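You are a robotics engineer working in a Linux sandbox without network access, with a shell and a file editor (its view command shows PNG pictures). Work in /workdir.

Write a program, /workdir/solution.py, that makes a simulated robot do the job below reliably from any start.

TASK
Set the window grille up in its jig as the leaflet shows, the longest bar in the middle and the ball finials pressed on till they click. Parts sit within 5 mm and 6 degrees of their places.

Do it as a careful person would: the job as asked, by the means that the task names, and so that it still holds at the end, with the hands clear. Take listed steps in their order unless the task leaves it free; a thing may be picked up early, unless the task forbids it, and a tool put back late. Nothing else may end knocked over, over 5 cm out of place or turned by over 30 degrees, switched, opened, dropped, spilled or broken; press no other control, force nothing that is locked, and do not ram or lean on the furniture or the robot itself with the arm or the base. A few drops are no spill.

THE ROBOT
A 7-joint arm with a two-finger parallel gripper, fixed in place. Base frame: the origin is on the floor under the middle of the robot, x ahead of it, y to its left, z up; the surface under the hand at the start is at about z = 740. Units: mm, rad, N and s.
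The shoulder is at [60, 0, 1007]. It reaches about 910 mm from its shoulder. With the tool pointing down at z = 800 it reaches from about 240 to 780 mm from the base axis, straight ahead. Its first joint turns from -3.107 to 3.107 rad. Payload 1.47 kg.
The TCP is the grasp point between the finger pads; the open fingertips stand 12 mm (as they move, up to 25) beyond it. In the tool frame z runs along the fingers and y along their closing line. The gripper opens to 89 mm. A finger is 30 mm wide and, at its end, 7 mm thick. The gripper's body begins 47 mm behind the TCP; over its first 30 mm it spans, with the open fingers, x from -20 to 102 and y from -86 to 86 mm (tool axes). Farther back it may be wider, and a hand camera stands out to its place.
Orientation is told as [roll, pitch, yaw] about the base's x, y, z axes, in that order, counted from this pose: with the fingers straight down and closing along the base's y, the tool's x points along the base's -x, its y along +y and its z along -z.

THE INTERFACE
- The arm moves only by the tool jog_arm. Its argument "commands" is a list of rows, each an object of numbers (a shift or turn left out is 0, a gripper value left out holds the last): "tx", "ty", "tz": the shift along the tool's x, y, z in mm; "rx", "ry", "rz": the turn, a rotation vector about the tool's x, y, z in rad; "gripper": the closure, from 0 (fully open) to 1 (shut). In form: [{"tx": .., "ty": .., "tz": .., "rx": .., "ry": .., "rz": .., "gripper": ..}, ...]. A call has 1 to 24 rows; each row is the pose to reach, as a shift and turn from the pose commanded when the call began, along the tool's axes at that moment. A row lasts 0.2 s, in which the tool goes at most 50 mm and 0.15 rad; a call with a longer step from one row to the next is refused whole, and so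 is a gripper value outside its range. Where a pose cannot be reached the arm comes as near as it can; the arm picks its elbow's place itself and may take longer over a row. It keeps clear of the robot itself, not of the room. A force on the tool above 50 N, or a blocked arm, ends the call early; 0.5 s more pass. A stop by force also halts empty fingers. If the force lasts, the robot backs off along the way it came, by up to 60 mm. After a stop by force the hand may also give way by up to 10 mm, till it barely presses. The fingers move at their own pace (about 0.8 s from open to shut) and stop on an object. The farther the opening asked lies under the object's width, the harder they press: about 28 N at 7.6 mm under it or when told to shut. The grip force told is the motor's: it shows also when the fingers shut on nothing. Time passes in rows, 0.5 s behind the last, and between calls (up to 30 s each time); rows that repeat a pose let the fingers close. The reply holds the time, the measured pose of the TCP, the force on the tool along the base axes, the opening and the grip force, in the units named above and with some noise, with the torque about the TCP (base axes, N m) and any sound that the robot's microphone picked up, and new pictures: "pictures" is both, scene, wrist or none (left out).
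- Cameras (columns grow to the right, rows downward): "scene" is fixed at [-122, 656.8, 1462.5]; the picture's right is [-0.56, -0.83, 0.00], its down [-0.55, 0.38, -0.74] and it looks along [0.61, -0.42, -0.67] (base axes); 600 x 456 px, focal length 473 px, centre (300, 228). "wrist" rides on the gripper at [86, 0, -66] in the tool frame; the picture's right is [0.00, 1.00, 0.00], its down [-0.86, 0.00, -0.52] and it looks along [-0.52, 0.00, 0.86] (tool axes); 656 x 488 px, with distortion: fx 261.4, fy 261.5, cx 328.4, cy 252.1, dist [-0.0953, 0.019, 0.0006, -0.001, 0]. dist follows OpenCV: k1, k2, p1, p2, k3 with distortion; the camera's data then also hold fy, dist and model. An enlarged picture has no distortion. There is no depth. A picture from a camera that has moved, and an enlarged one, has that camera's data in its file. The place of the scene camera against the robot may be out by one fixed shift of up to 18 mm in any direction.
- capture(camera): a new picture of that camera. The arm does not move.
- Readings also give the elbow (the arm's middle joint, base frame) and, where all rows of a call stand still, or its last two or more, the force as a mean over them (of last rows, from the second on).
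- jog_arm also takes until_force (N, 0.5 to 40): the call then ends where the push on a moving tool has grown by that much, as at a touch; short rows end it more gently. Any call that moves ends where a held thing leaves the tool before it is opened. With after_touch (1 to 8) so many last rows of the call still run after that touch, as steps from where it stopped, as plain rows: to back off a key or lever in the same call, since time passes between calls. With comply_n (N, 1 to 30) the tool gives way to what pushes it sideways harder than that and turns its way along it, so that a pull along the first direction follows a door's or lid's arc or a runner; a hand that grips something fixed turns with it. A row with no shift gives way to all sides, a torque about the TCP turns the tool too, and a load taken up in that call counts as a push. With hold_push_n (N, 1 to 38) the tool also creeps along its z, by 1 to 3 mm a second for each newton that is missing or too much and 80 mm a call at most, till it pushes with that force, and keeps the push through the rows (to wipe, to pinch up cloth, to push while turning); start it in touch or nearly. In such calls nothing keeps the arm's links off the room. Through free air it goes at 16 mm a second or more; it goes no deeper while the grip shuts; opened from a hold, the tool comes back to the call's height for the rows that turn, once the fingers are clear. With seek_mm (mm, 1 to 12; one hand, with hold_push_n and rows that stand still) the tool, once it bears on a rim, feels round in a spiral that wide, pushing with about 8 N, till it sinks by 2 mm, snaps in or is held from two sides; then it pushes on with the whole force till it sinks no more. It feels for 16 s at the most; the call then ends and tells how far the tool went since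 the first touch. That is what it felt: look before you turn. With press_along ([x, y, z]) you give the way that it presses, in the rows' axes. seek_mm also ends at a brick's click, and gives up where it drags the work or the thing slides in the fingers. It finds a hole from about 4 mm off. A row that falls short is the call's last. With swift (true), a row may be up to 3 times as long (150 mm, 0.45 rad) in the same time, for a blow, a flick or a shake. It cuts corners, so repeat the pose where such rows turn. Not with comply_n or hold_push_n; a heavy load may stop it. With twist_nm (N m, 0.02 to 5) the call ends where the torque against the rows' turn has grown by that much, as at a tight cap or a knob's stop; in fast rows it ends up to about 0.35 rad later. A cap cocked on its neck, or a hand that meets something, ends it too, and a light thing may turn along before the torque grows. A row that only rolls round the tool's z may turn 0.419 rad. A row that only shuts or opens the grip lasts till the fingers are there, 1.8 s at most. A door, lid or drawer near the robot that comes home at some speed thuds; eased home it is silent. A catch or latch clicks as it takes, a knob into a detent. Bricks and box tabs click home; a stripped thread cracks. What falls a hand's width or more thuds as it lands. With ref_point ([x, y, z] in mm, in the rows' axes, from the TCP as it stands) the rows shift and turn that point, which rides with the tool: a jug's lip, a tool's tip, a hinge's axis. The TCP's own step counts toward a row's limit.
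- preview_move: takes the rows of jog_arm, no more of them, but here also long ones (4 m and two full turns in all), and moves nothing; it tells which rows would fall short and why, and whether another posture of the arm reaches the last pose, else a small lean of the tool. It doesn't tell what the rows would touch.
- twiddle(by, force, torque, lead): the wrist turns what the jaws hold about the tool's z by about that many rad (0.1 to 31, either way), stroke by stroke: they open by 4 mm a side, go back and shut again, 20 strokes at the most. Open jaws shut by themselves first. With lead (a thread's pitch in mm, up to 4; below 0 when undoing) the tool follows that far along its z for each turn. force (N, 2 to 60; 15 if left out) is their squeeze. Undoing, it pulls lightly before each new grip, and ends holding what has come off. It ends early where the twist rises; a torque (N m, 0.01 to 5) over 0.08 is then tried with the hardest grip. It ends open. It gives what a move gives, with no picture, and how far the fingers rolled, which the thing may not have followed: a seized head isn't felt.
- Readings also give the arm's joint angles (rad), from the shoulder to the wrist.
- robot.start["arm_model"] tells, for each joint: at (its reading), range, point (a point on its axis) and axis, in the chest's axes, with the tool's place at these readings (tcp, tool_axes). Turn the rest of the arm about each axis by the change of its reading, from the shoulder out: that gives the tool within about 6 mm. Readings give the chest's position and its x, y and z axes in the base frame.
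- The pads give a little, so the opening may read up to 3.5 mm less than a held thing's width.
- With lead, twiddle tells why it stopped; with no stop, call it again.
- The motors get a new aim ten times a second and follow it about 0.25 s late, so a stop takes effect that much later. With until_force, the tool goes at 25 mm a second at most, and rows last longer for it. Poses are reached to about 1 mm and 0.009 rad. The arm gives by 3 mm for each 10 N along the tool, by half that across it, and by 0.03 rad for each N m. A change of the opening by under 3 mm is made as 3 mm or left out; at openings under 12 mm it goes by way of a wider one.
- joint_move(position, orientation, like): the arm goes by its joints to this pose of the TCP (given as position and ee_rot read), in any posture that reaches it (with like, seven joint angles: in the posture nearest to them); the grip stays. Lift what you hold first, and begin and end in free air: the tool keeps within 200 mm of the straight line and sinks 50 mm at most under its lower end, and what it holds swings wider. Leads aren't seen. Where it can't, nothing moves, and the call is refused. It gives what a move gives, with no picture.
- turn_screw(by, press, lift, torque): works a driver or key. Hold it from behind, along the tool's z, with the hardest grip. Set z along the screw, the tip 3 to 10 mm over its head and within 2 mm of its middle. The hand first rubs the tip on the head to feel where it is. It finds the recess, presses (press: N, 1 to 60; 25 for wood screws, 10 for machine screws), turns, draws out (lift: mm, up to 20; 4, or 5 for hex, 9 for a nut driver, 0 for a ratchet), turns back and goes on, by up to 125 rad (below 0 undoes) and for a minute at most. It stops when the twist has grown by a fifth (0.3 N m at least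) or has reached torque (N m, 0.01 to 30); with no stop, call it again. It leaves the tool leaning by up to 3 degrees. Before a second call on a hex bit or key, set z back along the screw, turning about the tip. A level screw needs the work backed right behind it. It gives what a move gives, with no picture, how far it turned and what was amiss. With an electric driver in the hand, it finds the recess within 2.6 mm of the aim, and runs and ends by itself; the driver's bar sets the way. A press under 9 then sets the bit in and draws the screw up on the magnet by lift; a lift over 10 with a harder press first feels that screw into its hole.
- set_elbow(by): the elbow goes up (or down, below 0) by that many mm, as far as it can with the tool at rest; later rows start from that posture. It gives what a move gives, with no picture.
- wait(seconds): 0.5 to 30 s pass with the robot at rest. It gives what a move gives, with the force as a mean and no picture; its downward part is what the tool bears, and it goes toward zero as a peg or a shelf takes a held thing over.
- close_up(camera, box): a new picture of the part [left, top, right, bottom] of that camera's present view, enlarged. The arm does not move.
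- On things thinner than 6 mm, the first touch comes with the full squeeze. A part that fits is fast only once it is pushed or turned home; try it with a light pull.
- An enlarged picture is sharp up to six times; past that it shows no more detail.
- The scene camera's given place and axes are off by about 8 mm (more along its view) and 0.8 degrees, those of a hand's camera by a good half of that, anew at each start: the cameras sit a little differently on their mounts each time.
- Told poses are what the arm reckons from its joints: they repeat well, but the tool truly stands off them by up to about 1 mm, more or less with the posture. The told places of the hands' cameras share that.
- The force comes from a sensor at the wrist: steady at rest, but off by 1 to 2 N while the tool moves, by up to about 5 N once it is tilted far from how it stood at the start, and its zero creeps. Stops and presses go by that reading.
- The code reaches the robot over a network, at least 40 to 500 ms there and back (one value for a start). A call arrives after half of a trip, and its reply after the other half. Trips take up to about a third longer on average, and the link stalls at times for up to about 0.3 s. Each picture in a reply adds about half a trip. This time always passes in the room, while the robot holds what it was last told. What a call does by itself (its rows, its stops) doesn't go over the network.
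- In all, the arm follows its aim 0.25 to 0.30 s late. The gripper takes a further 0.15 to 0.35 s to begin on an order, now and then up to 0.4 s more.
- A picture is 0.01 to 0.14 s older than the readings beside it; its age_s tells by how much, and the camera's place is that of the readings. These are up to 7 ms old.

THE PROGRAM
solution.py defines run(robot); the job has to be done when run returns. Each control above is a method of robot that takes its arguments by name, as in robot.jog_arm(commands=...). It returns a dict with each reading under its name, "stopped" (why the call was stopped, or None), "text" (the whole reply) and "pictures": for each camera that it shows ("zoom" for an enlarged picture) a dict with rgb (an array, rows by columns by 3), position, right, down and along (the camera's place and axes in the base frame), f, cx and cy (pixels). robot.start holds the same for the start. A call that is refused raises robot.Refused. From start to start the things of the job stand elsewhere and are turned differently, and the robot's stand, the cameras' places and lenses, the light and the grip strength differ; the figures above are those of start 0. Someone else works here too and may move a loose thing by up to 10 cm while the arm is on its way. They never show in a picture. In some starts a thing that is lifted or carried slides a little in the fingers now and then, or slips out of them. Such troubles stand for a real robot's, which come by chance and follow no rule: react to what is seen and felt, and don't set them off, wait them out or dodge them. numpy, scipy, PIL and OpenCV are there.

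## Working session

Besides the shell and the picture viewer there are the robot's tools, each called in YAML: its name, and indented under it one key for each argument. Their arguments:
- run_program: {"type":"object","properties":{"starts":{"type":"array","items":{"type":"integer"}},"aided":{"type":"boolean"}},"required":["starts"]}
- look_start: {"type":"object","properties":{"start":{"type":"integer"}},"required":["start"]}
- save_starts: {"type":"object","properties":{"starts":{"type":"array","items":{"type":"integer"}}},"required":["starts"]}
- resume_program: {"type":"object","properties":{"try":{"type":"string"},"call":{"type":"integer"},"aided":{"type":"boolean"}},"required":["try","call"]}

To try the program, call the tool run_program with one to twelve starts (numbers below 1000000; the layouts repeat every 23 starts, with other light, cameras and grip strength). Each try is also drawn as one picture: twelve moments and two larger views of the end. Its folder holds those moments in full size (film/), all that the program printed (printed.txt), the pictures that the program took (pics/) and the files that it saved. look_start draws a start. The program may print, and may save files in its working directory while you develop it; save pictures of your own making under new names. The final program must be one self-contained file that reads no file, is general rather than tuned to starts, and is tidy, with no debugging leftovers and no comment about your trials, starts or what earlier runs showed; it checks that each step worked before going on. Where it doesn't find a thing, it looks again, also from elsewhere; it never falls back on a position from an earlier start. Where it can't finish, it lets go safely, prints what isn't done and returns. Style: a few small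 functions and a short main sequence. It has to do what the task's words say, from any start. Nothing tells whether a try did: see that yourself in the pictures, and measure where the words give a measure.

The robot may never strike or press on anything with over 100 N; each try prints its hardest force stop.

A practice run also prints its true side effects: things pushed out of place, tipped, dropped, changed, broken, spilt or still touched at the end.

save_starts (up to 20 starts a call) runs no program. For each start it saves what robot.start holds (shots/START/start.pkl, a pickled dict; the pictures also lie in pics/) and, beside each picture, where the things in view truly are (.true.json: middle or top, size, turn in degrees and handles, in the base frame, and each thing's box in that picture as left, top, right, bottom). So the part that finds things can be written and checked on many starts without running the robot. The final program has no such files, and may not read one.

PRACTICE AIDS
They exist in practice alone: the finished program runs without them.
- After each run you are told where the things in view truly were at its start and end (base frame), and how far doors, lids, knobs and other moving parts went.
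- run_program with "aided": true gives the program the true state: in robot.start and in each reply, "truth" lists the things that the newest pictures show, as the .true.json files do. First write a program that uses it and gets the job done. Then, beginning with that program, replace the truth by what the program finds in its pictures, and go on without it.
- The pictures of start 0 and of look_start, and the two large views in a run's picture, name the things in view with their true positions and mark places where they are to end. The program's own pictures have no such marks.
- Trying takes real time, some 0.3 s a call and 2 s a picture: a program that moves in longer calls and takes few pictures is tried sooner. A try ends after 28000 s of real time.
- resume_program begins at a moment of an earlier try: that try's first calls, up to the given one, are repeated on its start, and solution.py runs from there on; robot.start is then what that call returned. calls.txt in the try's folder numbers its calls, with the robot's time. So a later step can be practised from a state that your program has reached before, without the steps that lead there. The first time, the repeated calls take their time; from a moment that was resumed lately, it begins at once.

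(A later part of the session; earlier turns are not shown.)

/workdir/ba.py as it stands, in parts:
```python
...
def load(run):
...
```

```bash
cd /workdir && ls && cat src/a_geom.py src/c_arm.py dev_survey.py
```

```text
ba.py
dev_survey.py
e1.py
e2.py
e3.py
e4.py
e5.py
grid.py
kin.py
m2.py
meas.py
mont.py
pics
runs
shots
showtruth.py
solution.py
src
start0
t1.py
v
x2.npy
xlib.py
"""Builds the window grille in its jig: rail, bars, sleeves, rail, rings, rail, finials.

Everything is found with the wrist camera. Units are mm, rad and N; poses are 4 x 4 matrices.
"""
import itertools

import cv2
import numpy as np
from scipy.optimize import least_squares
from scipy.spatial.transform import Rotation

UP = np.array([0.0, 0.0, 1.0])


class Trouble(Exception):
    """A step did not go as planned."""


# ---------------------------------------------------------------- geometry

def pose(R=np.eye(3), p=(0, 0, 0)):
    T = np.eye(4)
    T[:3, :3], T[:3, 3] = R, p
    return T


def shift(x=0.0, y=0.0, z=0.0):
    return pose(p=(x, y, z))


def turn(axis, degrees):
    k = 'xyz'.index(axis)
    i, j = (k + 1) % 3, (k + 2) % 3
    T = np.eye(4)
    T[i, i] = T[j, j] = np.cos(np.radians(degrees))
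    T[j, i] = np.sin(np.radians(degrees))
    T[i, j] = -T[j, i]
    return T


def inverse(T):
    return pose(T[:3, :3].T, -T[:3, :3].T @ T[:3, 3])


def apply(T, points):
    """Carries points along by a pose, or by each of a stack of poses."""
    points = np.asarray(points, float)
    moved = points @ np.swapaxes(T[..., :3, :3], -1, -2)
    return moved + (T[..., None, :3, 3] if T.ndim > 2 else T[:3, 3])


def unit(v):
    return v / np.maximum(np.linalg.norm(v, axis=-1, keepdims=True), 1e-9)


def rotvec(R):
    return Rotation.from_matrix(R).as_rotvec()


def matrix(vector):
    return Rotation.from_rotvec(vector).as_matrix()


def heading(v):
    return np.degrees(np.arctan2(v[1], v[0]))


def grid(*axes):
    return np.stack(np.meshgrid(*axes, indexing='ij'), -1).reshape(-1, len(axes))


def box_skin(x, y, z, step=4.0):
    """Points all over the faces of the box with these ranges."""
    axes = [np.linspace(a, b, int(abs(b - a) / step) + 2) for a, b in (x, y, z)]
    points = grid(*axes)
    return points[np.any([np.isin(points[:, k], axes[k][[0, -1]]) for k in range(3)], 0)]


DOWNWARD = turn('x', 180)


def hand(yaw, tilt):
    """Fingers down with the camera toward the heading yaw, then swung by tilt so that the camera rises."""
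    return turn('z', yaw) @ DOWNWARD @ turn('y', tilt)


# ---------------------------------------------------------------- the arm

class Kinematics:
    """Forward and inverse kinematics for whole stacks of postures."""

    def __init__(self, start):
        model, chest = start['arm_model'], np.array(start['chest position'])
        self.at = np.array(model['at'])
        self.points, self.axes = np.array(model['point']) + chest, unit(np.array(model['axis']))
        self.tool = pose(matrix(rotvec(np.array(model['tool_axes']).T)), model['tcp'] + chest)
        self.cross = np.array([np.cross(np.eye(3), axis) for axis in self.axes])
        self.shoulder = self.points[0]
        ranges = np.array(model['range'])
        self.low = np.maximum(ranges[:, 0] + 0.15, [-9, -1.3, -1.2, 0.75, -2.4, -1.2, -9])
        self.high = np.minimum(ranges[:, 1] - 0.15, [9, 1.6, 1.2, 2.93, 2.4, 2.3, 9])

    def forward(self, q):
        """The tool's poses, and the points and axes of the joints."""
        R, t = np.tile(np.eye(3), (len(q), 1, 1)), np.zeros((len(q), 3))
        points, axes = [], []
        for point, axis, K, angle in zip(self.points, self.axes, self.cross, (q - self.at).T[..., None, None]):
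            points.append(R @ point + t)
            axes.append(R @ axis)
            R = R @ (np.eye(3) + np.sin(angle) * K + (1 - np.cos(angle)) * (K @ K))
            t = points[-1] - R @ point
        T = np.tile(np.eye(4), (len(q), 1, 1))
        T[:, :3, :3], T[:, :3, 3] = R, t
        return T @ self.tool, np.stack(points, 1), np.stack(axes, 1)

    def follow(self, goals, q, steps=14, relax=0):
        """Postures near q for the goals, and which of them get there; relax steps also ease the posture."""
        for step in range(steps + relax):
            T, points, axes = self.forward(q)
            error = np.c_[(goals - T)[:, :3, 3] / 300, rotvec(goals[:, :3, :3] @ T[:, :3, :3].swapaxes(1, 2))]
            Jt = np.concatenate([np.cross(axes, T[:, None, :3, 3] - points) / 300, axes], 2)
            J = Jt.swapaxes(1, 2)
            ease = (step < relax) * (0.6 * (np.clip(q, self.low + 0.25, self.high - 0.25) - q)
                                     - q * [0, 0, 0.15, 0, 0.02, 0, 0])
            rest = error[..., None] - J @ ease[..., None]
            change = ease + (Jt @ np.linalg.solve(J @ Jt + 5e-4 * np.eye(6), rest))[..., 0]
            change *= np.minimum(1, 0.4 / (np.abs(change).max(1, keepdims=True) + 1e-9))
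            q = np.clip(q + change, self.low, self.high)
        return q, np.linalg.norm(error, axis=1) < 0.003

    def strain(self, q):
        """How awkward the postures are."""
        near_limit = q - np.clip(q, self.low + 0.3, self.high - 0.3)
        return 8 * (near_limit ** 2).sum(-1) + q ** 2 @ [0, 0, 0.6, 0, 0.1, 0, 0.03]

    def solve(self, goals):
        """The easiest elbow-up posture for each goal, and its strain (infinite out of reach)."""
        seeds = np.array([[0, 0, 0, 2, a, 1, b] for a, b in ((0, 0), (0.5, 2), (-0.5, -2))], float)
        wrist = apply(goals, [[0, 0, -250]])[:, 0] - self.shoulder
        q = np.tile(seeds, (len(goals), 1))
        q[:, 0] = np.repeat(np.arctan2(wrist[:, 1], wrist[:, 0]), len(seeds))
        q, reached = self.follow(np.repeat(goals, len(seeds), 0), q, 8, 24)
        strain = np.where(reached, self.strain(q), np.inf).reshape(len(goals), -1)
        return q[np.arange(len(goals)) * len(seeds) + strain.argmin(1)], strain.min(1)

    def links(self, q):
        """Points along the middle of the upper arm and the forearm."""
        _, points, axes = self.forward(q)
        elbow, wrist = points[:, 3], points[:, 5]
        ends = ((points[:, 0], elbow), (elbow, wrist), (wrist - 340 * axes[:, 4], wrist))
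        return np.concatenate([np.linspace(a, b, 9, axis=1)[:, 2:] for a, b in ends], 1)


class Arm:
    """The robot's calls in terms of poses; aim is the pose last commanded, at the pose last measured."""

    def __init__(self, robot):
        self.robot, self.kin = robot, Kinematics(robot.start)
        self.read(robot.start)
        self.aim, self.width = self.at, self.opening

    def read(self, reply):
        R = Rotation.from_euler('xyz', reply['ee_rot']).as_matrix() @ np.diag([-1.0, 1.0, -1.0])
        self.at, self.q = pose(R, reply['position']), np.array(reply['joint angles'])
        self.opening, self.force = reply['opening'], np.array(reply['force'])
        self.text = reply['text']
        self.stopped = bool(reply['stopped']) or 'out of reach' in self.text

    def jog(self, goal, speed=150.0, rest=0, **guards):
        """Moves the tool along a straight line at that speed (mm/s); False if it is stopped on the way."""
        while True:
            start, way = self.aim, inverse(self.aim) @ goal
            twist = np.r_[way[:3, 3], rotvec(way[:3, :3])]
            total = int(max(np.linalg.norm(twist[:3]) / (0.2 * speed), np.linalg.norm(twist[3:]) / 0.1)) + 1
            shares = np.arange(1, min(total, 24 - rest) + 1) / total
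            rows = [dict(zip(('tx', 'ty', 'tz', 'rx', 'ry', 'rz'), (twist * share).tolist()))
                    for share in np.r_[shares, [shares[-1]] * rest]]
            self.read(self.robot.jog_arm(commands=rows, **guards))
            share = shares[-1]
            if self.stopped:
                share = (inverse(start) @ self.at)[:3, 3] @ twist[:3] / max(twist[:3] @ twist[:3], 1e-9)
            self.aim = start @ pose(matrix(twist[3:] * share), twist[:3] * share)
            if self.stopped and "row's line" not in self.text:
                self.aim = self.at
            if self.stopped or share == 1:
                return not self.stopped

    def swing(self, q):
        """Goes to a posture by the joints, in stretches short enough to keep to the planned way."""
        for posture in np.linspace(self.q, q, int(np.abs(q - self.q).max() / 1.1) + 2)[1:]:
            T = self.kin.forward(posture[None])[0][0]
            angles = Rotation.from_matrix(T[:3, :3] @ np.diag([-1.0, 1.0, -1.0])).as_euler('xyz')
            try:
                self.read(self.robot.joint_move(position=T[:3, 3].tolist(), orientation=angles.tolist(),
                                                like=posture.tolist()))
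            except self.robot.Refused as why:
                raise Trouble(f'a move was refused: {why}')
            self.aim = self.at if self.stopped else T
            if self.stopped:
                raise Trouble('a move was cut short')

    def set_fingers(self, width):
        closure = float(np.clip(1 - width / 89, 0, 1))
        self.read(self.robot.jog_arm(commands=[{'gripper': closure}]))
        self.width = width

    def pause(self, seconds=0.5):
        self.read(self.robot.wait(seconds=seconds))


import pickle, time
def run(robot):
    arm=Arm(robot); kin=arm.kin; out=[]
    tr=[t for t in robot.start['truth'] if t['name']=='long square bar'][0]
    a=np.radians(tr['yaw']+90); v=np.array([np.cos(a),np.sin(a),0]); u=np.array([-v[1],v[0],0])
    J=np.array(tr['centre'])-421*u-95*v; J[2]=740; az=np.degrees(a)
    M=pose(np.array([[0,1,0],[-.856,0,-.517],[-.517,0,.856]]).T,[86,0,-66])
    arm.jog(shift(z=max(0,1110-arm.aim[2,3]))@arm.aim)
    def view(P,yaw,tilt,dist):
        C=[];cost=[]
        for dy,dt,dd in itertools.product((0,-20,20,-40,40),(0,-12,12,24,-24),(0,40)):
            T=hand(yaw+dy,tilt+dt); c=T@M; T[:3,3]=P-c[:3,2]*(dist+dd)-c[:3,3]; C.append(T); cost.append(abs(dy)/40+abs(dt)/24+dd/80+(1e3 if T[2,3]<1045 else 0))
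        q,s=kin.solve(np.array(C)); k=np.argmin(s+cost); print(np.round(q[k],2),round(s[k],2),cost[k])
        t=time.time(); arm.swing(q[k]); arm.pause(); print('   got',arm.q,np.round((arm.at-arm.aim)[:3,3],1))
        r=robot.capture(camera='wrist'); out.append(dict(at=arm.at,q=arm.q,pic=r['pictures']['wrist'],truth=r.get('truth')))
    view(np.array([60+480*np.cos(.35),480*np.sin(.35),740]),20,25,480)
    for uu,vv,yaw,tilt,d in ((0,-40,80,8,400),(330,-70,60,15,420),(330,130,10,42,420),(0,120,0,42,420),(0,0,-80,8,400),(-330,-90,-60,15,420),(-330,80,-10,38,420)):
        view(J+uu*u+vv*v,az+yaw,tilt,d)
    pickle.dump(dict(start=robot.start,views=out,J=J,az=az),open('survey.pkl','wb'))
```

```bash
cd /workdir && cat ba.py xlib.py mont.py showtruth.py; ls runs runs/009_start0 runs/009_start0/pics
```

```text
import pickle,numpy as np,cv2,sys
from xlib import *
from scipy.optimize import least_squares
def load(run):
    st,log=pickle.load(open(f'runs/{run}/log.pkl','rb'))
    V=[];L=st
    for tag,r in log:
        if 'position' in r: L=r
        for c,k in r['pictures'].items():
            if c=='scene' or (c=='zoom' and k['rgb'].shape[1]!=656): continue
            A=np.array([k['right'],k['down'],k['along']]).T
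            V.append(dict(k=k,c=c,p=np.array(L['position']),R=rot_of(L),A=A,C=np.array(k['position']),q=L['joint angles'],keys=list(r.keys())))
    return V
def norm(v,uv):
    k=v['k']; K=np.array([[k['f'],0,k['cx']],[0,k.get('fy',k['f']),k['cy']],[0,0,1]])
    return cv2.undistortPointsIter(np.array(uv,float).reshape(-1,1,2)+0.5,K,np.array(k.get('dist',[0]*5),float),None,None,(3,30,1e-9)).reshape(-1,2)
def cam(v,x): return v['C']+v['A']@x[:3], v['A']@Rot.from_rotvec(x[3:6]).as_matrix()
def onplane(v,x,n,z):
    C,A=cam(v,x); d=np.c_[n,np.ones(len(n))]@A.T
    return C+d*((z-C[2])/d[:,2])[:,None]
def ortho(v,x,z,x0,x1,y0,y1,S):
    C,A=cam(v,x); k=v['k']
    Yg,Xg=np.meshgrid(y1-(np.arange((y1-y0)*S)+.5)/S,x1-(np.arange((x1-x0)*S)+.5)/S)
    P=(np.stack([Xg,Yg,np.full_like(Xg,z)],-1)-C)@A
    n=P[...,:2]/np.maximum(P[...,2:],1); 
    if 'dist' in k:
        k1,k2,p1,p2,_=k['dist']; a,b=n[...,0],n[...,1]; r2=a*a+b*b; f=1+k1*r2+k2*r2*r2
        n=np.stack([a*f+2*p1*a*b+p2*(r2+2*a*a),b*f+p1*(r2+2*b*b)+2*p2*a*b],-1)
    return cv2.remap(k['rgb'],(n[...,0]*k['f']+k['cx']-.5).astype('f4'),(n[...,1]*k.get('fy',k['f'])+k['cy']-.5).astype('f4'),cv2.INTER_LINEAR)
if __name__=='__main__':
    V=load('005_start2')
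    for v in V[:6]: print(v['c'],v['keys'],np.round(v['R'].T@(v['C']-v['p']),2),np.round(v['R'].T@v['A'][:,2],4),v['k']['f'],v['k']['cx'],v['k']['cy'])
    W=[v for v in V if v['c']=='zoom' and v['k']['f']<700]
    sift=cv2.SIFT_create(contrastThreshold=0.008)
    x=np.zeros(7); x[6]=740
    for it in range(2):
      F=[]
      for v in W:
        im=cv2.cvtColor(ortho(v,x,740,200,750,-600,400,1.5),cv2.COLOR_RGB2GRAY)
        m=cv2.erode((im>25).astype('u1'),np.ones((15,15)))
        kp,de=sift.detectAndCompute(im,m); uv=np.array([k.pt for k in kp])
        P=np.c_[750-(uv[:,1]+.5)/1.5,400-(uv[:,0]+.5)/1.5,np.full(len(uv),740.)]
        C,A=cam(v,x); q=(P-C)@A
        F.append((P,de,q[:,:2]/q[:,2:]))
      M=[]
      for i in range(len(W)):
        for j in range(i):
            mm=[a for a,b in cv2.BFMatcher().knnMatch(F[i][1],F[j][1],k=2) if a.distance<.7*b.distance and np.linalg.norm(F[i][0][a.queryIdx]-F[j][0][a.trainIdx])<(15,2)[it]]
            if len(mm)>5: M.append((i,j,F[i][2][[a.queryIdx for a in mm]],F[j][2][[a.trainIdx for a in mm]]))
      def res(x): return np.concatenate([(onplane(W[i],x,a,x[6])-onplane(W[j],x,b,x[6]))[:,:2].ravel() for i,j,a,b in M])
      s=least_squares(res,x,loss='cauchy',f_scale=0.5,x_scale=[1,1,1,.005,.005,.005,1]); x=s.x
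      print(len(s.fun)//2,x,np.median(abs(s.fun)))
    for i,j,a,b in M:
        d=(onplane(W[i],x,a,x[6])-onplane(W[j],x,b,x[6]))[:,:2]; print(i,j,len(a),np.round(np.median(d,0),2),np.round(np.median(abs(d-np.median(d,0))),2))
    np.save('x2.npy',x)
import numpy as np, pickle, time
from scipy.spatial.transform import Rotation as Rot
R0=np.diag([-1.,1,-1])
def rot_of(r): return Rot.from_euler('xyz',r['ee_rot']).as_matrix()@R0
def rpy(R): return Rot.from_matrix(R@R0).as_euler('xyz')
def tool(yaw,tilt=0.,lean=0.):
    """camera side (+x) points to azimuth yaw; tilt>0: fingers swing toward camera side (camera goes up)"""
    return Rot.from_euler('z',yaw).as_matrix()@np.diag([1.,-1,-1])@Rot.from_euler('y',tilt).as_matrix()@Rot.from_euler('x',lean).as_matrix()
class X:
    def __init__(s,robot):
        s.r=robot; s.last=robot.start; s.p=np.array(s.last['position']); s.R=rot_of(s.last); s.log=[]
    def note(s,r,tag=''):
        s.last=r; s.log.append((tag,r)); return r
    def go(s,p,R=None,grip=None,step=40,ang=0.14,hold=0,**kw):
        p=np.array(p,float); R=s.R if R is None else R
        while True:
            d=s.R.T@(p-s.p); w=Rot.from_matrix(s.R.T@R).as_rotvec()
            n=max(1,int(np.ceil(max(np.linalg.norm(d)/step,np.linalg.norm(w)/ang))))
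            m=min(n,24-hold)
            rows=[]
            for i in list(range(1,m+1))+[m]*hold:
                row=dict(zip(('tx','ty','tz','rx','ry','rz'),map(float,np.r_[d,w]*i/n)))
                if grip is not None: row['gripper']=grip
                rows.append(row)
            r=s.note(s.r.jog_arm(commands=rows,**kw))
            s.p=s.p+s.R@d*m/n; s.R=s.R@Rot.from_rotvec(w*m/n).as_matrix()
            err=np.array(r['position'])-s.p; ea=Rot.from_matrix(s.R.T@rot_of(r)).magnitude()
            print('go',np.round(s.p,1),'err',np.round(err,1),round(ea,3),s.brief(r))
            if r['stopped'] or np.linalg.norm(err)>3 or ea>0.03:
                s.p=np.array(r['position']); s.R=rot_of(r); return r
            if m==n: return r
    def jm(s,p,R,like=None):
        kw={} if like is None else dict(like=list(map(float,like)))
        r=s.note(s.r.joint_move(position=list(map(float,p)),orientation=list(map(float,rpy(R))),**kw))
        s.p=np.array(p,float); s.R=R
        print('jm',np.round(p,1),s.brief(r))
        return r
    def brief(s,r):
        return f"F{r['force']} M{r['moment']} op {r['opening']} {r['gripper_force']} t {r['t']} "+'|'.join(l for l in r['text'].split('\n') if l.split(':')[0] not in ('t','position','ee_rot','force','moment','opening','gripper_force','joint angles','elbow','chest position','chest axes') and not l.startswith('joints allow'))
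    def grip(s,g): return s.go(s.p,s.R,grip=g)
    def cap(s,cam='wrist',tag=''): return s.note(s.r.capture(camera=cam),tag)
    def zoom(s,box,cam='wrist',tag=''): return s.note(s.r.close_up(camera=cam,box=[int(b) for b in box]),tag)
    def zoom_at(s,P,half,cam='wrist',tag=''):
        if cam=='wrist':
            c=s.p+s.R@np.array([86,0,-66.]); A=s.R@np.array([[0,1,0],[-.856,0,-.517],[-.517,0,.856]]).T
            v=A.T@(np.array(P)-c); x=v[:2]/v[2]; r2=x@x; u=261.4*x*(1-.0953*r2+.019*r2*r2)+[328.4,252.1]; W,H=656,488
        else:
            k=s.r.start['pictures']['scene']; v=np.array([k['right'],k['down'],k['along']])@(np.array(P)-k['position']); u=k['f']*v[:2]/v[2]+[k['cx'],k['cy']]; W,H=600,456
        hw,hh=half,half*H/W
        u=np.clip(u,[hw,hh],[W-hw,H-hh])
        return s.zoom([u[0]-hw,u[1]-hh,u[0]+hw,u[1]+hh],cam,tag)
    def save(s): pickle.dump((s.r.start,s.log),open('log.pkl','wb'))
    def view(s,P,yaw,tilt,dist,half=None,tag='v',**kw):
        """camera looks at P from dist; tilt is tool tilt"""
        R=tool(yaw,tilt); a=R@np.array([-.517,0,.856]); p=np.array(P)-a*dist-R@np.array([86,0,-66.])
        s.go(p,R,hold=2,**kw)
        s.cap('wrist',tag)
        if half: s.zoom_at(P,half,'wrist',tag)
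    def to(s,p,R):
        K=Kin(s.r.start); q,e=K.solve(p,R); e>1 and print('plan',np.round(q,3),round(e,2)); return s.jm(p,R,q)
    def truth(s,name='',near=None):
        r=s.cap('wrist','t')
        for t in r.get('truth',[]):
            if name in t['name'] and (near is None or np.linalg.norm(np.array(t['centre'][:2])-near[:2])<45): print('   T',t['name'],t['centre'],t['yaw'],t['tilt'],t['foot_top_z'])
    def wait(s,t=1.0):
        r=s.note(s.r.wait(seconds=t)); print('wait',s.brief(r)); return r
def G(w): return float(np.clip(1-w/89,0,1))
import sys
from PIL import Image, ImageDraw
def mont(files, out, cols=2, scale=1.0):
    ims=[Image.open(f).convert('RGB') for f in files]
    if scale!=1: ims=[i.resize((int(i.width*scale),int(i.height*scale)),Image.LANCZOS) for i in ims]
    w=max(i.width for i in ims); h=max(i.height for i in ims)
    rows=(len(ims)+cols-1)//cols
    M=Image.new('RGB',(w*cols,h*rows))
    d=ImageDraw.Draw(M)
    for k,i in enumerate(ims):
        M.paste(i,((k%cols)*w,(k//cols)*h)); d.text(((k%cols)*w+3,(k//cols)*h+3),'/'.join(files[k].split('/')[-3:]),fill=(255,255,0))
    M.save(out)
if __name__=='__main__':
    mont(sys.argv[4:],sys.argv[1],int(sys.argv[2]),float(sys.argv[3]))
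import json,sys,pickle
for s in sys.argv[1:]:
    st=pickle.load(open(f'shots/{s}/start.pkl','rb'))
    print('START',s,st['position'],st['ee_rot'],st['chest position'], st['pictures']['scene']['position'], st['pictures']['scene']['f'], st['pictures']['wrist']['f'], st['pictures']['wrist']['rgb'].shape)
    seen=[]
    for c in ('scene','wrist'):
        for t in json.load(open(f'shots/{s}/pics/000_{c}.true.json'))['things']:
            k=(t['name'],t['centre'],t['size'],t['yaw'],t['tilt'])
            if k not in seen: seen.append(k)
    for k in sorted(seen): print('  ',*k)
runs:
002_start0
003_start2
004_start2
005_start2
006_start2
007_start2
008_start2
009_start0
009_start1
009_start10
009_start11
009_start2
009_start3
009_start4
009_start5
009_start6
009_start7
009_start8
009_start9

runs/009_start0:
calls.txt
film
film.png
pics
printed.txt
solution.py
survey.pkl

runs/009_start0/pics:
000_scene.json
000_scene.png
000_wrist.json
000_wrist.png
007_wrist.json
007_wrist.png
012_wrist.json
012_wrist.png
016_wrist.json
016_wrist.png
020_wrist.json
020_wrist.png
023_wrist.json
023_wrist.png
028_wrist.json
028_wrist.png
032_wrist.json
032_wrist.png
037_wrist.json
037_wrist.png
```

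```bash
cd /workdir && python3 mont.py v/s0.png 3 1.0 runs/009_start0/pics/0{07,12,16,20,23,28,32,37}_wrist.png runs/009_start0/pics/000_scene.png && python3 mont.py v/s1.png 3 1.0 runs/009_start1/pics/0*_wrist.png && ls v | head -50
```

```text
a.png
b.png
g0.png
g1.png
g10.png
g11.png
g2.png
g3.png
g4.png
g5.png
g6.png
g7.png
g8.png
g9.png
s0.png
s1.png
```

View /workdir/v/s0.png

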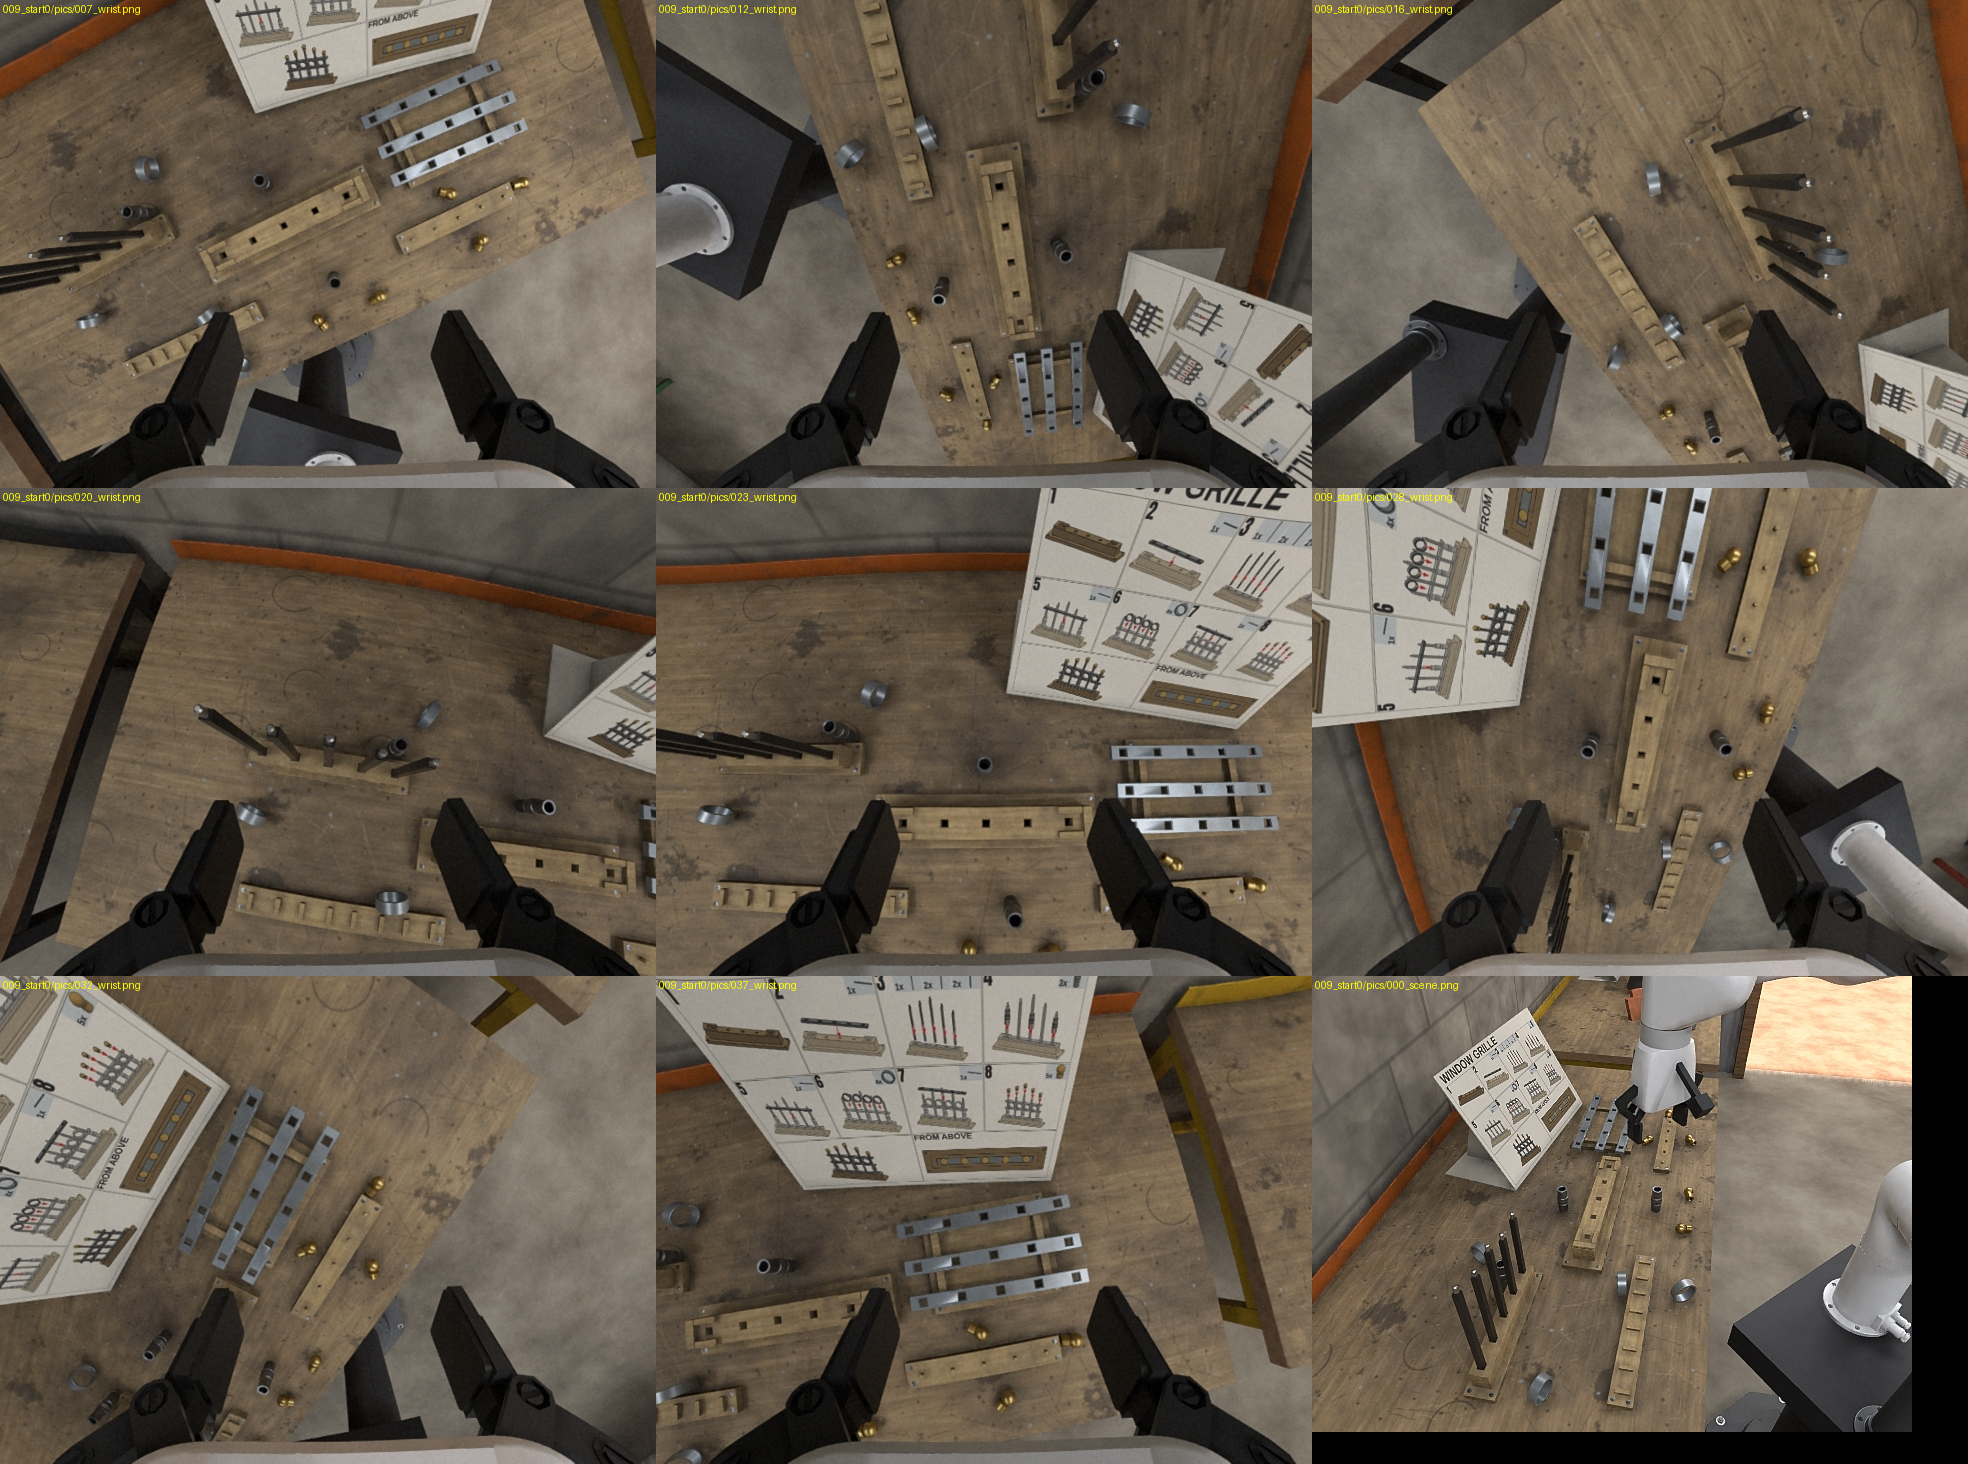

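View /workdir/v/s1.png

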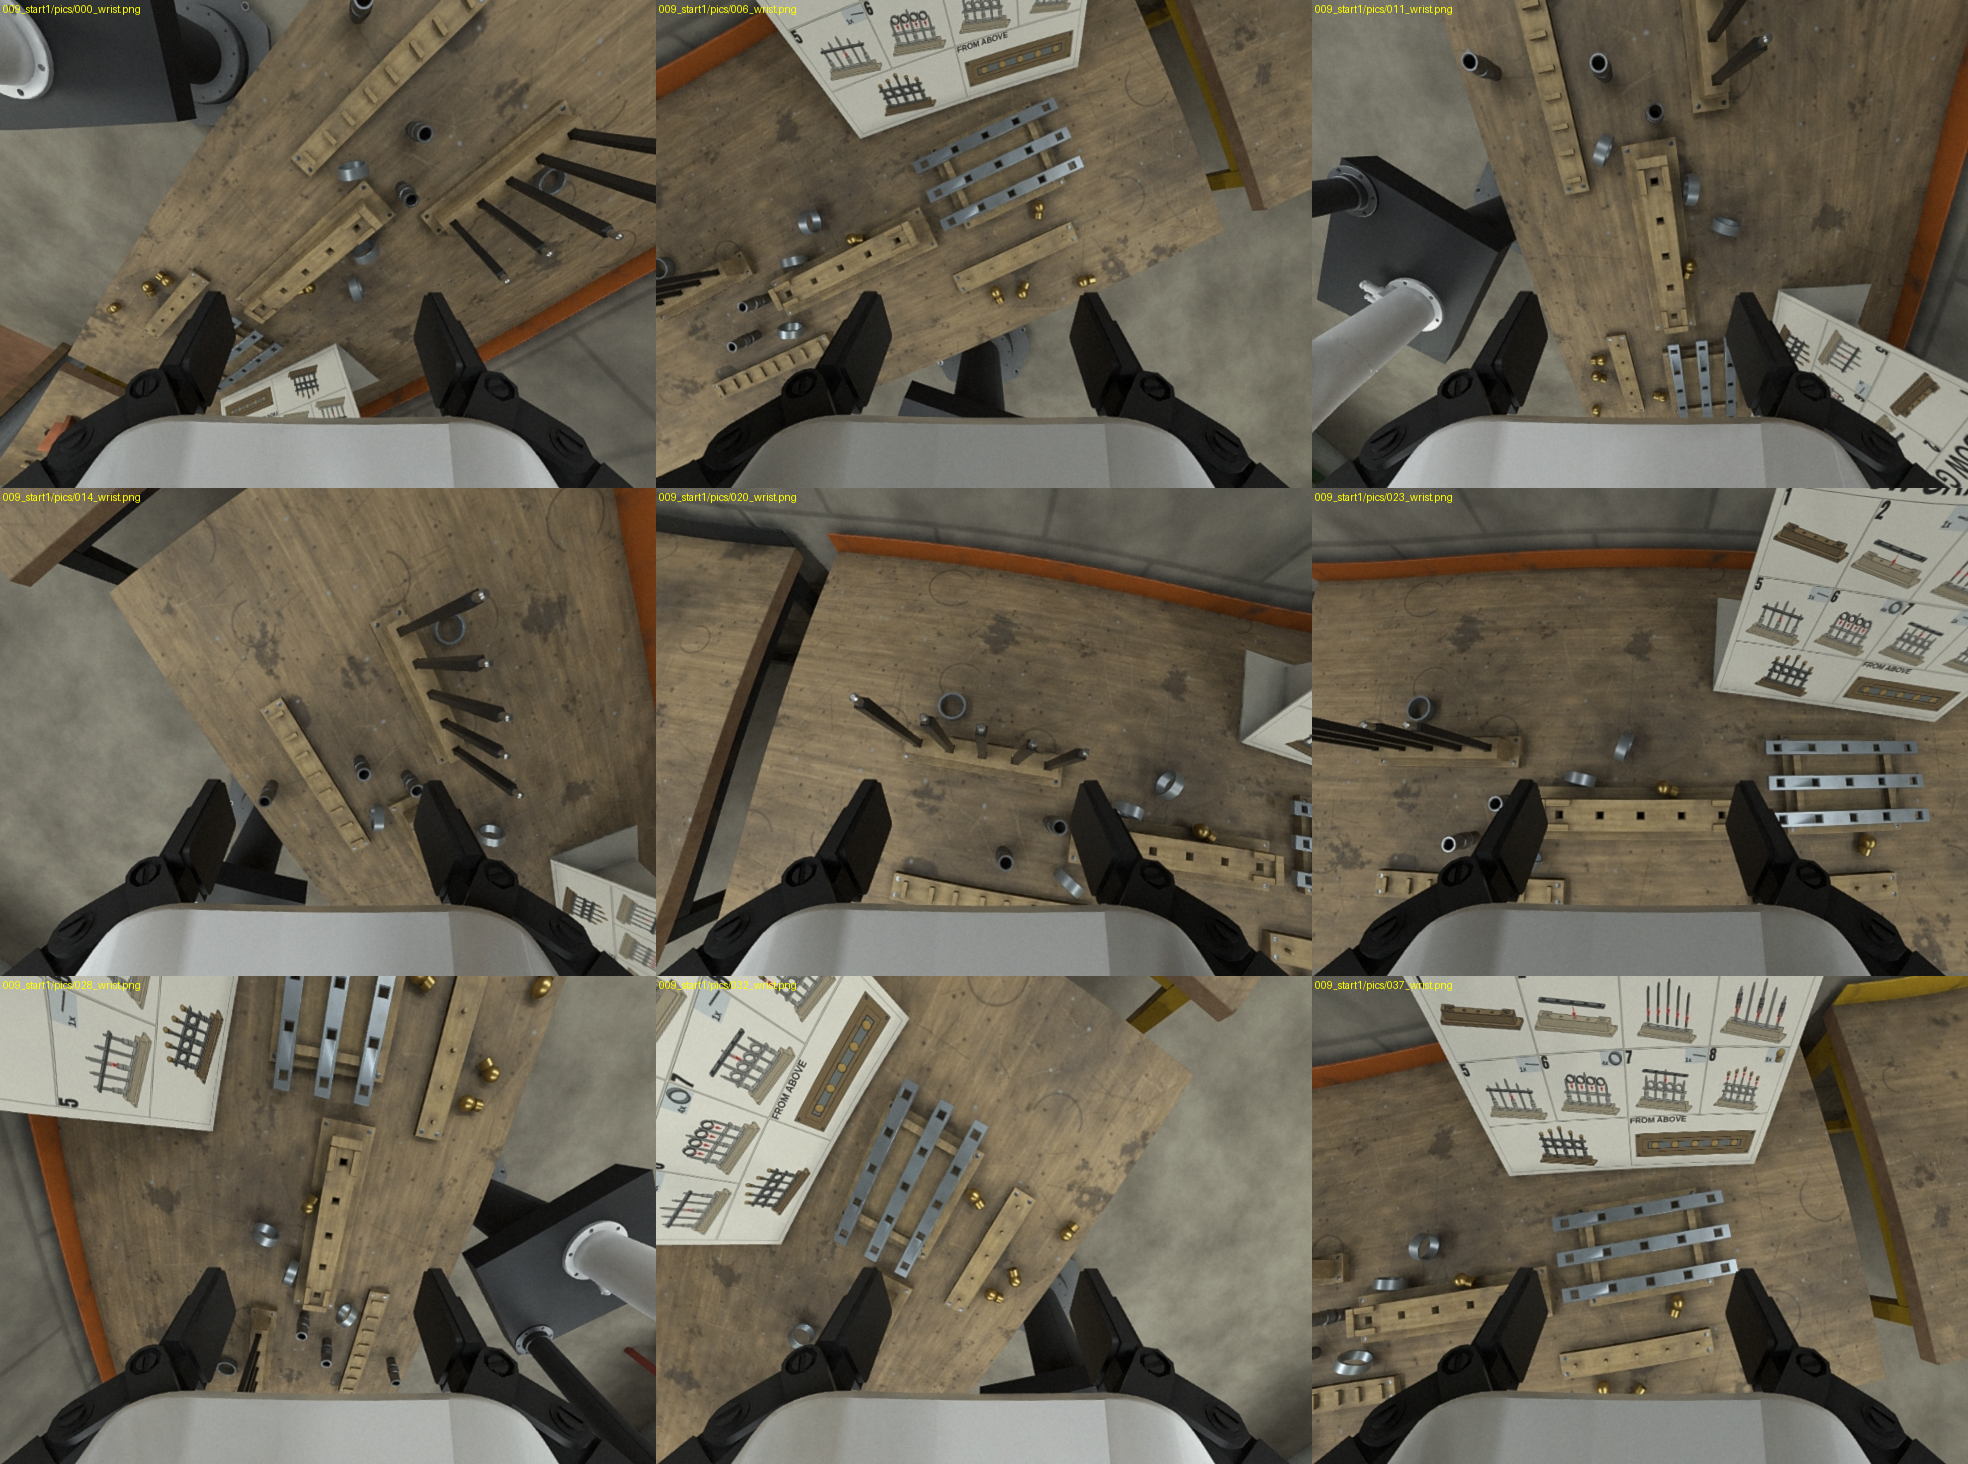

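```bash
cd /workdir && cat > t2.py <<'E'
import pickle,numpy as np
np.set_printoptions(suppress=True,precision=3,linewidth=170)
for s in range(12):
    D=pickle.load(open(f'runs/009_start{s}/survey.pkl','rb'))
    v=D['views'][0]; k=v['pic']; T=v['at']
    A=np.array([k['right'],k['down'],k['along']]).T
    print(s,T[:3,:3].T@(np.array(k['position'])-T[:3,3]),T[:3,:3].T@A[:,2],T[:3,:3].T@A[:,0],k['f'],k['fy'],k['cx'],k['cy'],k['dist'],k['rgb'].shape,D['J'],round(D['az'],1),D['start']['chest position'],k.get('age_s'))
print(k.keys()); print(D['start']['text'])
E
python3 t2.py; python3 mont.py v/a.png 4 0.75 $(for s in 0 1 2 3 4 5 6 7 8 9 10 11; do ls runs/009_start$s/pics/*_wrist.png | sed -n 2p; done)
```

```text
0 [ 86.049  -0.467 -65.986] [-0.517  0.001  0.856] [0.002 1.    0.001] 261.4 261.5 328.4 252.1 [-0.095  0.019  0.001 -0.001  0.   ] (488, 656, 3) [537.517 254.133 740.   ] 45.0 [-0.1, -0.1, 1007.0] 0.031
1 [ 85.116   0.252 -63.551] [-0.516  0.     0.856] [0.001 1.    0.   ] 261.4 261.5 328.4 252.1 [-0.095  0.019  0.001 -0.001  0.   ] (488, 656, 3) [395.517 396.133 740.   ] 45.0 [0.1, -0.1, 1007.1] 0.038
2 [ 86.322   0.449 -66.079] [-0.517 -0.001  0.856] [0.001 1.    0.001] 261.4 261.5 328.4 252.1 [-0.095  0.019  0.001 -0.001  0.   ] (488, 656, 3) [460. -50. 740.] 0.0 [0.1, 0.3, 1007.0] 0.141
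3 [ 86.654   0.153 -66.088] [-0.518  0.     0.855] [ 0.  1. -0.] 261.4 261.5 328.4 252.1 [-0.095  0.019  0.001 -0.001  0.   ] (488, 656, 3) [537.517 254.133 740.   ] 45.0 [0.0, 0.0, 1007.1] 0.028
4 [ 85.989   0.368 -66.065] [-0.517  0.001  0.856] [ 0.001  1.    -0.   ] 261.4 261.5 328.4 252.1 [-0.095  0.019  0.001 -0.001  0.   ] (488, 656, 3) [ 510. -100.  740.] 0.0 [-0.1, 0.0, 1006.9] 0.035
5 [ 86.163  -0.357 -66.096] [-0.518 -0.001  0.855] [-0.002  1.    -0.   ] 261.4 261.5 328.4 252.1 [-0.095  0.019  0.001 -0.001  0.   ] (488, 656, 3) [501.517 290.133 740.   ] 45.0 [0.1, 0.1, 1007.0] 0.029
6 [ 86.846  -0.286 -65.725] [-0.516 -0.001  0.857] [-0.002  1.     0.   ] 261.4 261.5 328.4 252.1 [-0.095  0.019  0.001 -0.001  0.   ] (488, 656, 3) [ 460. -150.  740.] 0.0 [-0.1, -0.1, 1006.9] 0.046
7 [ 85.551  -0.656 -66.157] [-0.515 -0.     0.857] [0.002 1.    0.001] 261.4 261.5 328.4 252.1 [-0.095  0.019  0.001 -0.001  0.   ] (488, 656, 3) [431.517 361.133 740.   ] 45.0 [-0.3, 0.1, 1007.2] 0.024
8 [ 85.967  -0.347 -66.409] [-0.518 -0.003  0.855] [-0.001  1.     0.003] 261.4 261.5 328.4 252.1 [-0.095  0.019  0.001 -0.001  0.   ] (488, 656, 3) [431.517 361.133 740.   ] 45.0 [-0.1, 0.0, 1007.0] 0.116
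9 [ 86.543   0.243 -65.919] [-0.518  0.001  0.856] [ 0.     1.    -0.002] 261.4 261.5 328.4 252.1 [-0.095  0.019  0.001 -0.001  0.   ] (488, 656, 3) [510.   0. 740.] 0.0 [-0.2, 0.0, 1007.1] 0.048
10 [ 86.465   0.155 -66.174] [-0.518  0.001  0.855] [ 0.001  1.    -0.   ] 261.4 261.5 328.4 252.1 [-0.095  0.019  0.001 -0.001  0.   ] (488, 656, 3) [ 510. -150.  740.] 0.0 [-0.1, -0.1, 1007.0] 0.043
11 [ 86.791  -0.146 -65.692] [-0.516 -0.001  0.857] [-0.     1.     0.001] 261.4 261.5 328.4 252.1 [-0.095  0.019  0.001 -0.001  0.   ] (488, 656, 3) [501.517 290.133 740.   ] 45.0 [0.1, -0.0, 1007.0] 0.116
dict_keys(['position', 'right', 'down', 'along', 'f', 'cx', 'cy', 'fy', 'dist', 'model', 'age_s', 'rgb'])
t: 0.0
position: [175.7, 313.0, 1023.2]
ee_rot: [0.0, 0.0, 0.0]
force: [0.0, 0.0, 0.0]
moment: [0.0, 0.0, 0.0]
opening: 88.9
gripper_force: 0.0
joint angles: [1.18, -0.496, 0.03, 2.344, 0.016, 1.292, -1.939]
elbow: [23.1, -85.1, 1290.0]
chest position: [0.1, -0.0, 1007.0]
chest axes: [[1.0, 0.0002, 0.0], [-0.0002, 1.0, 0.0], [0.0, 0.0, 1.0]]
```

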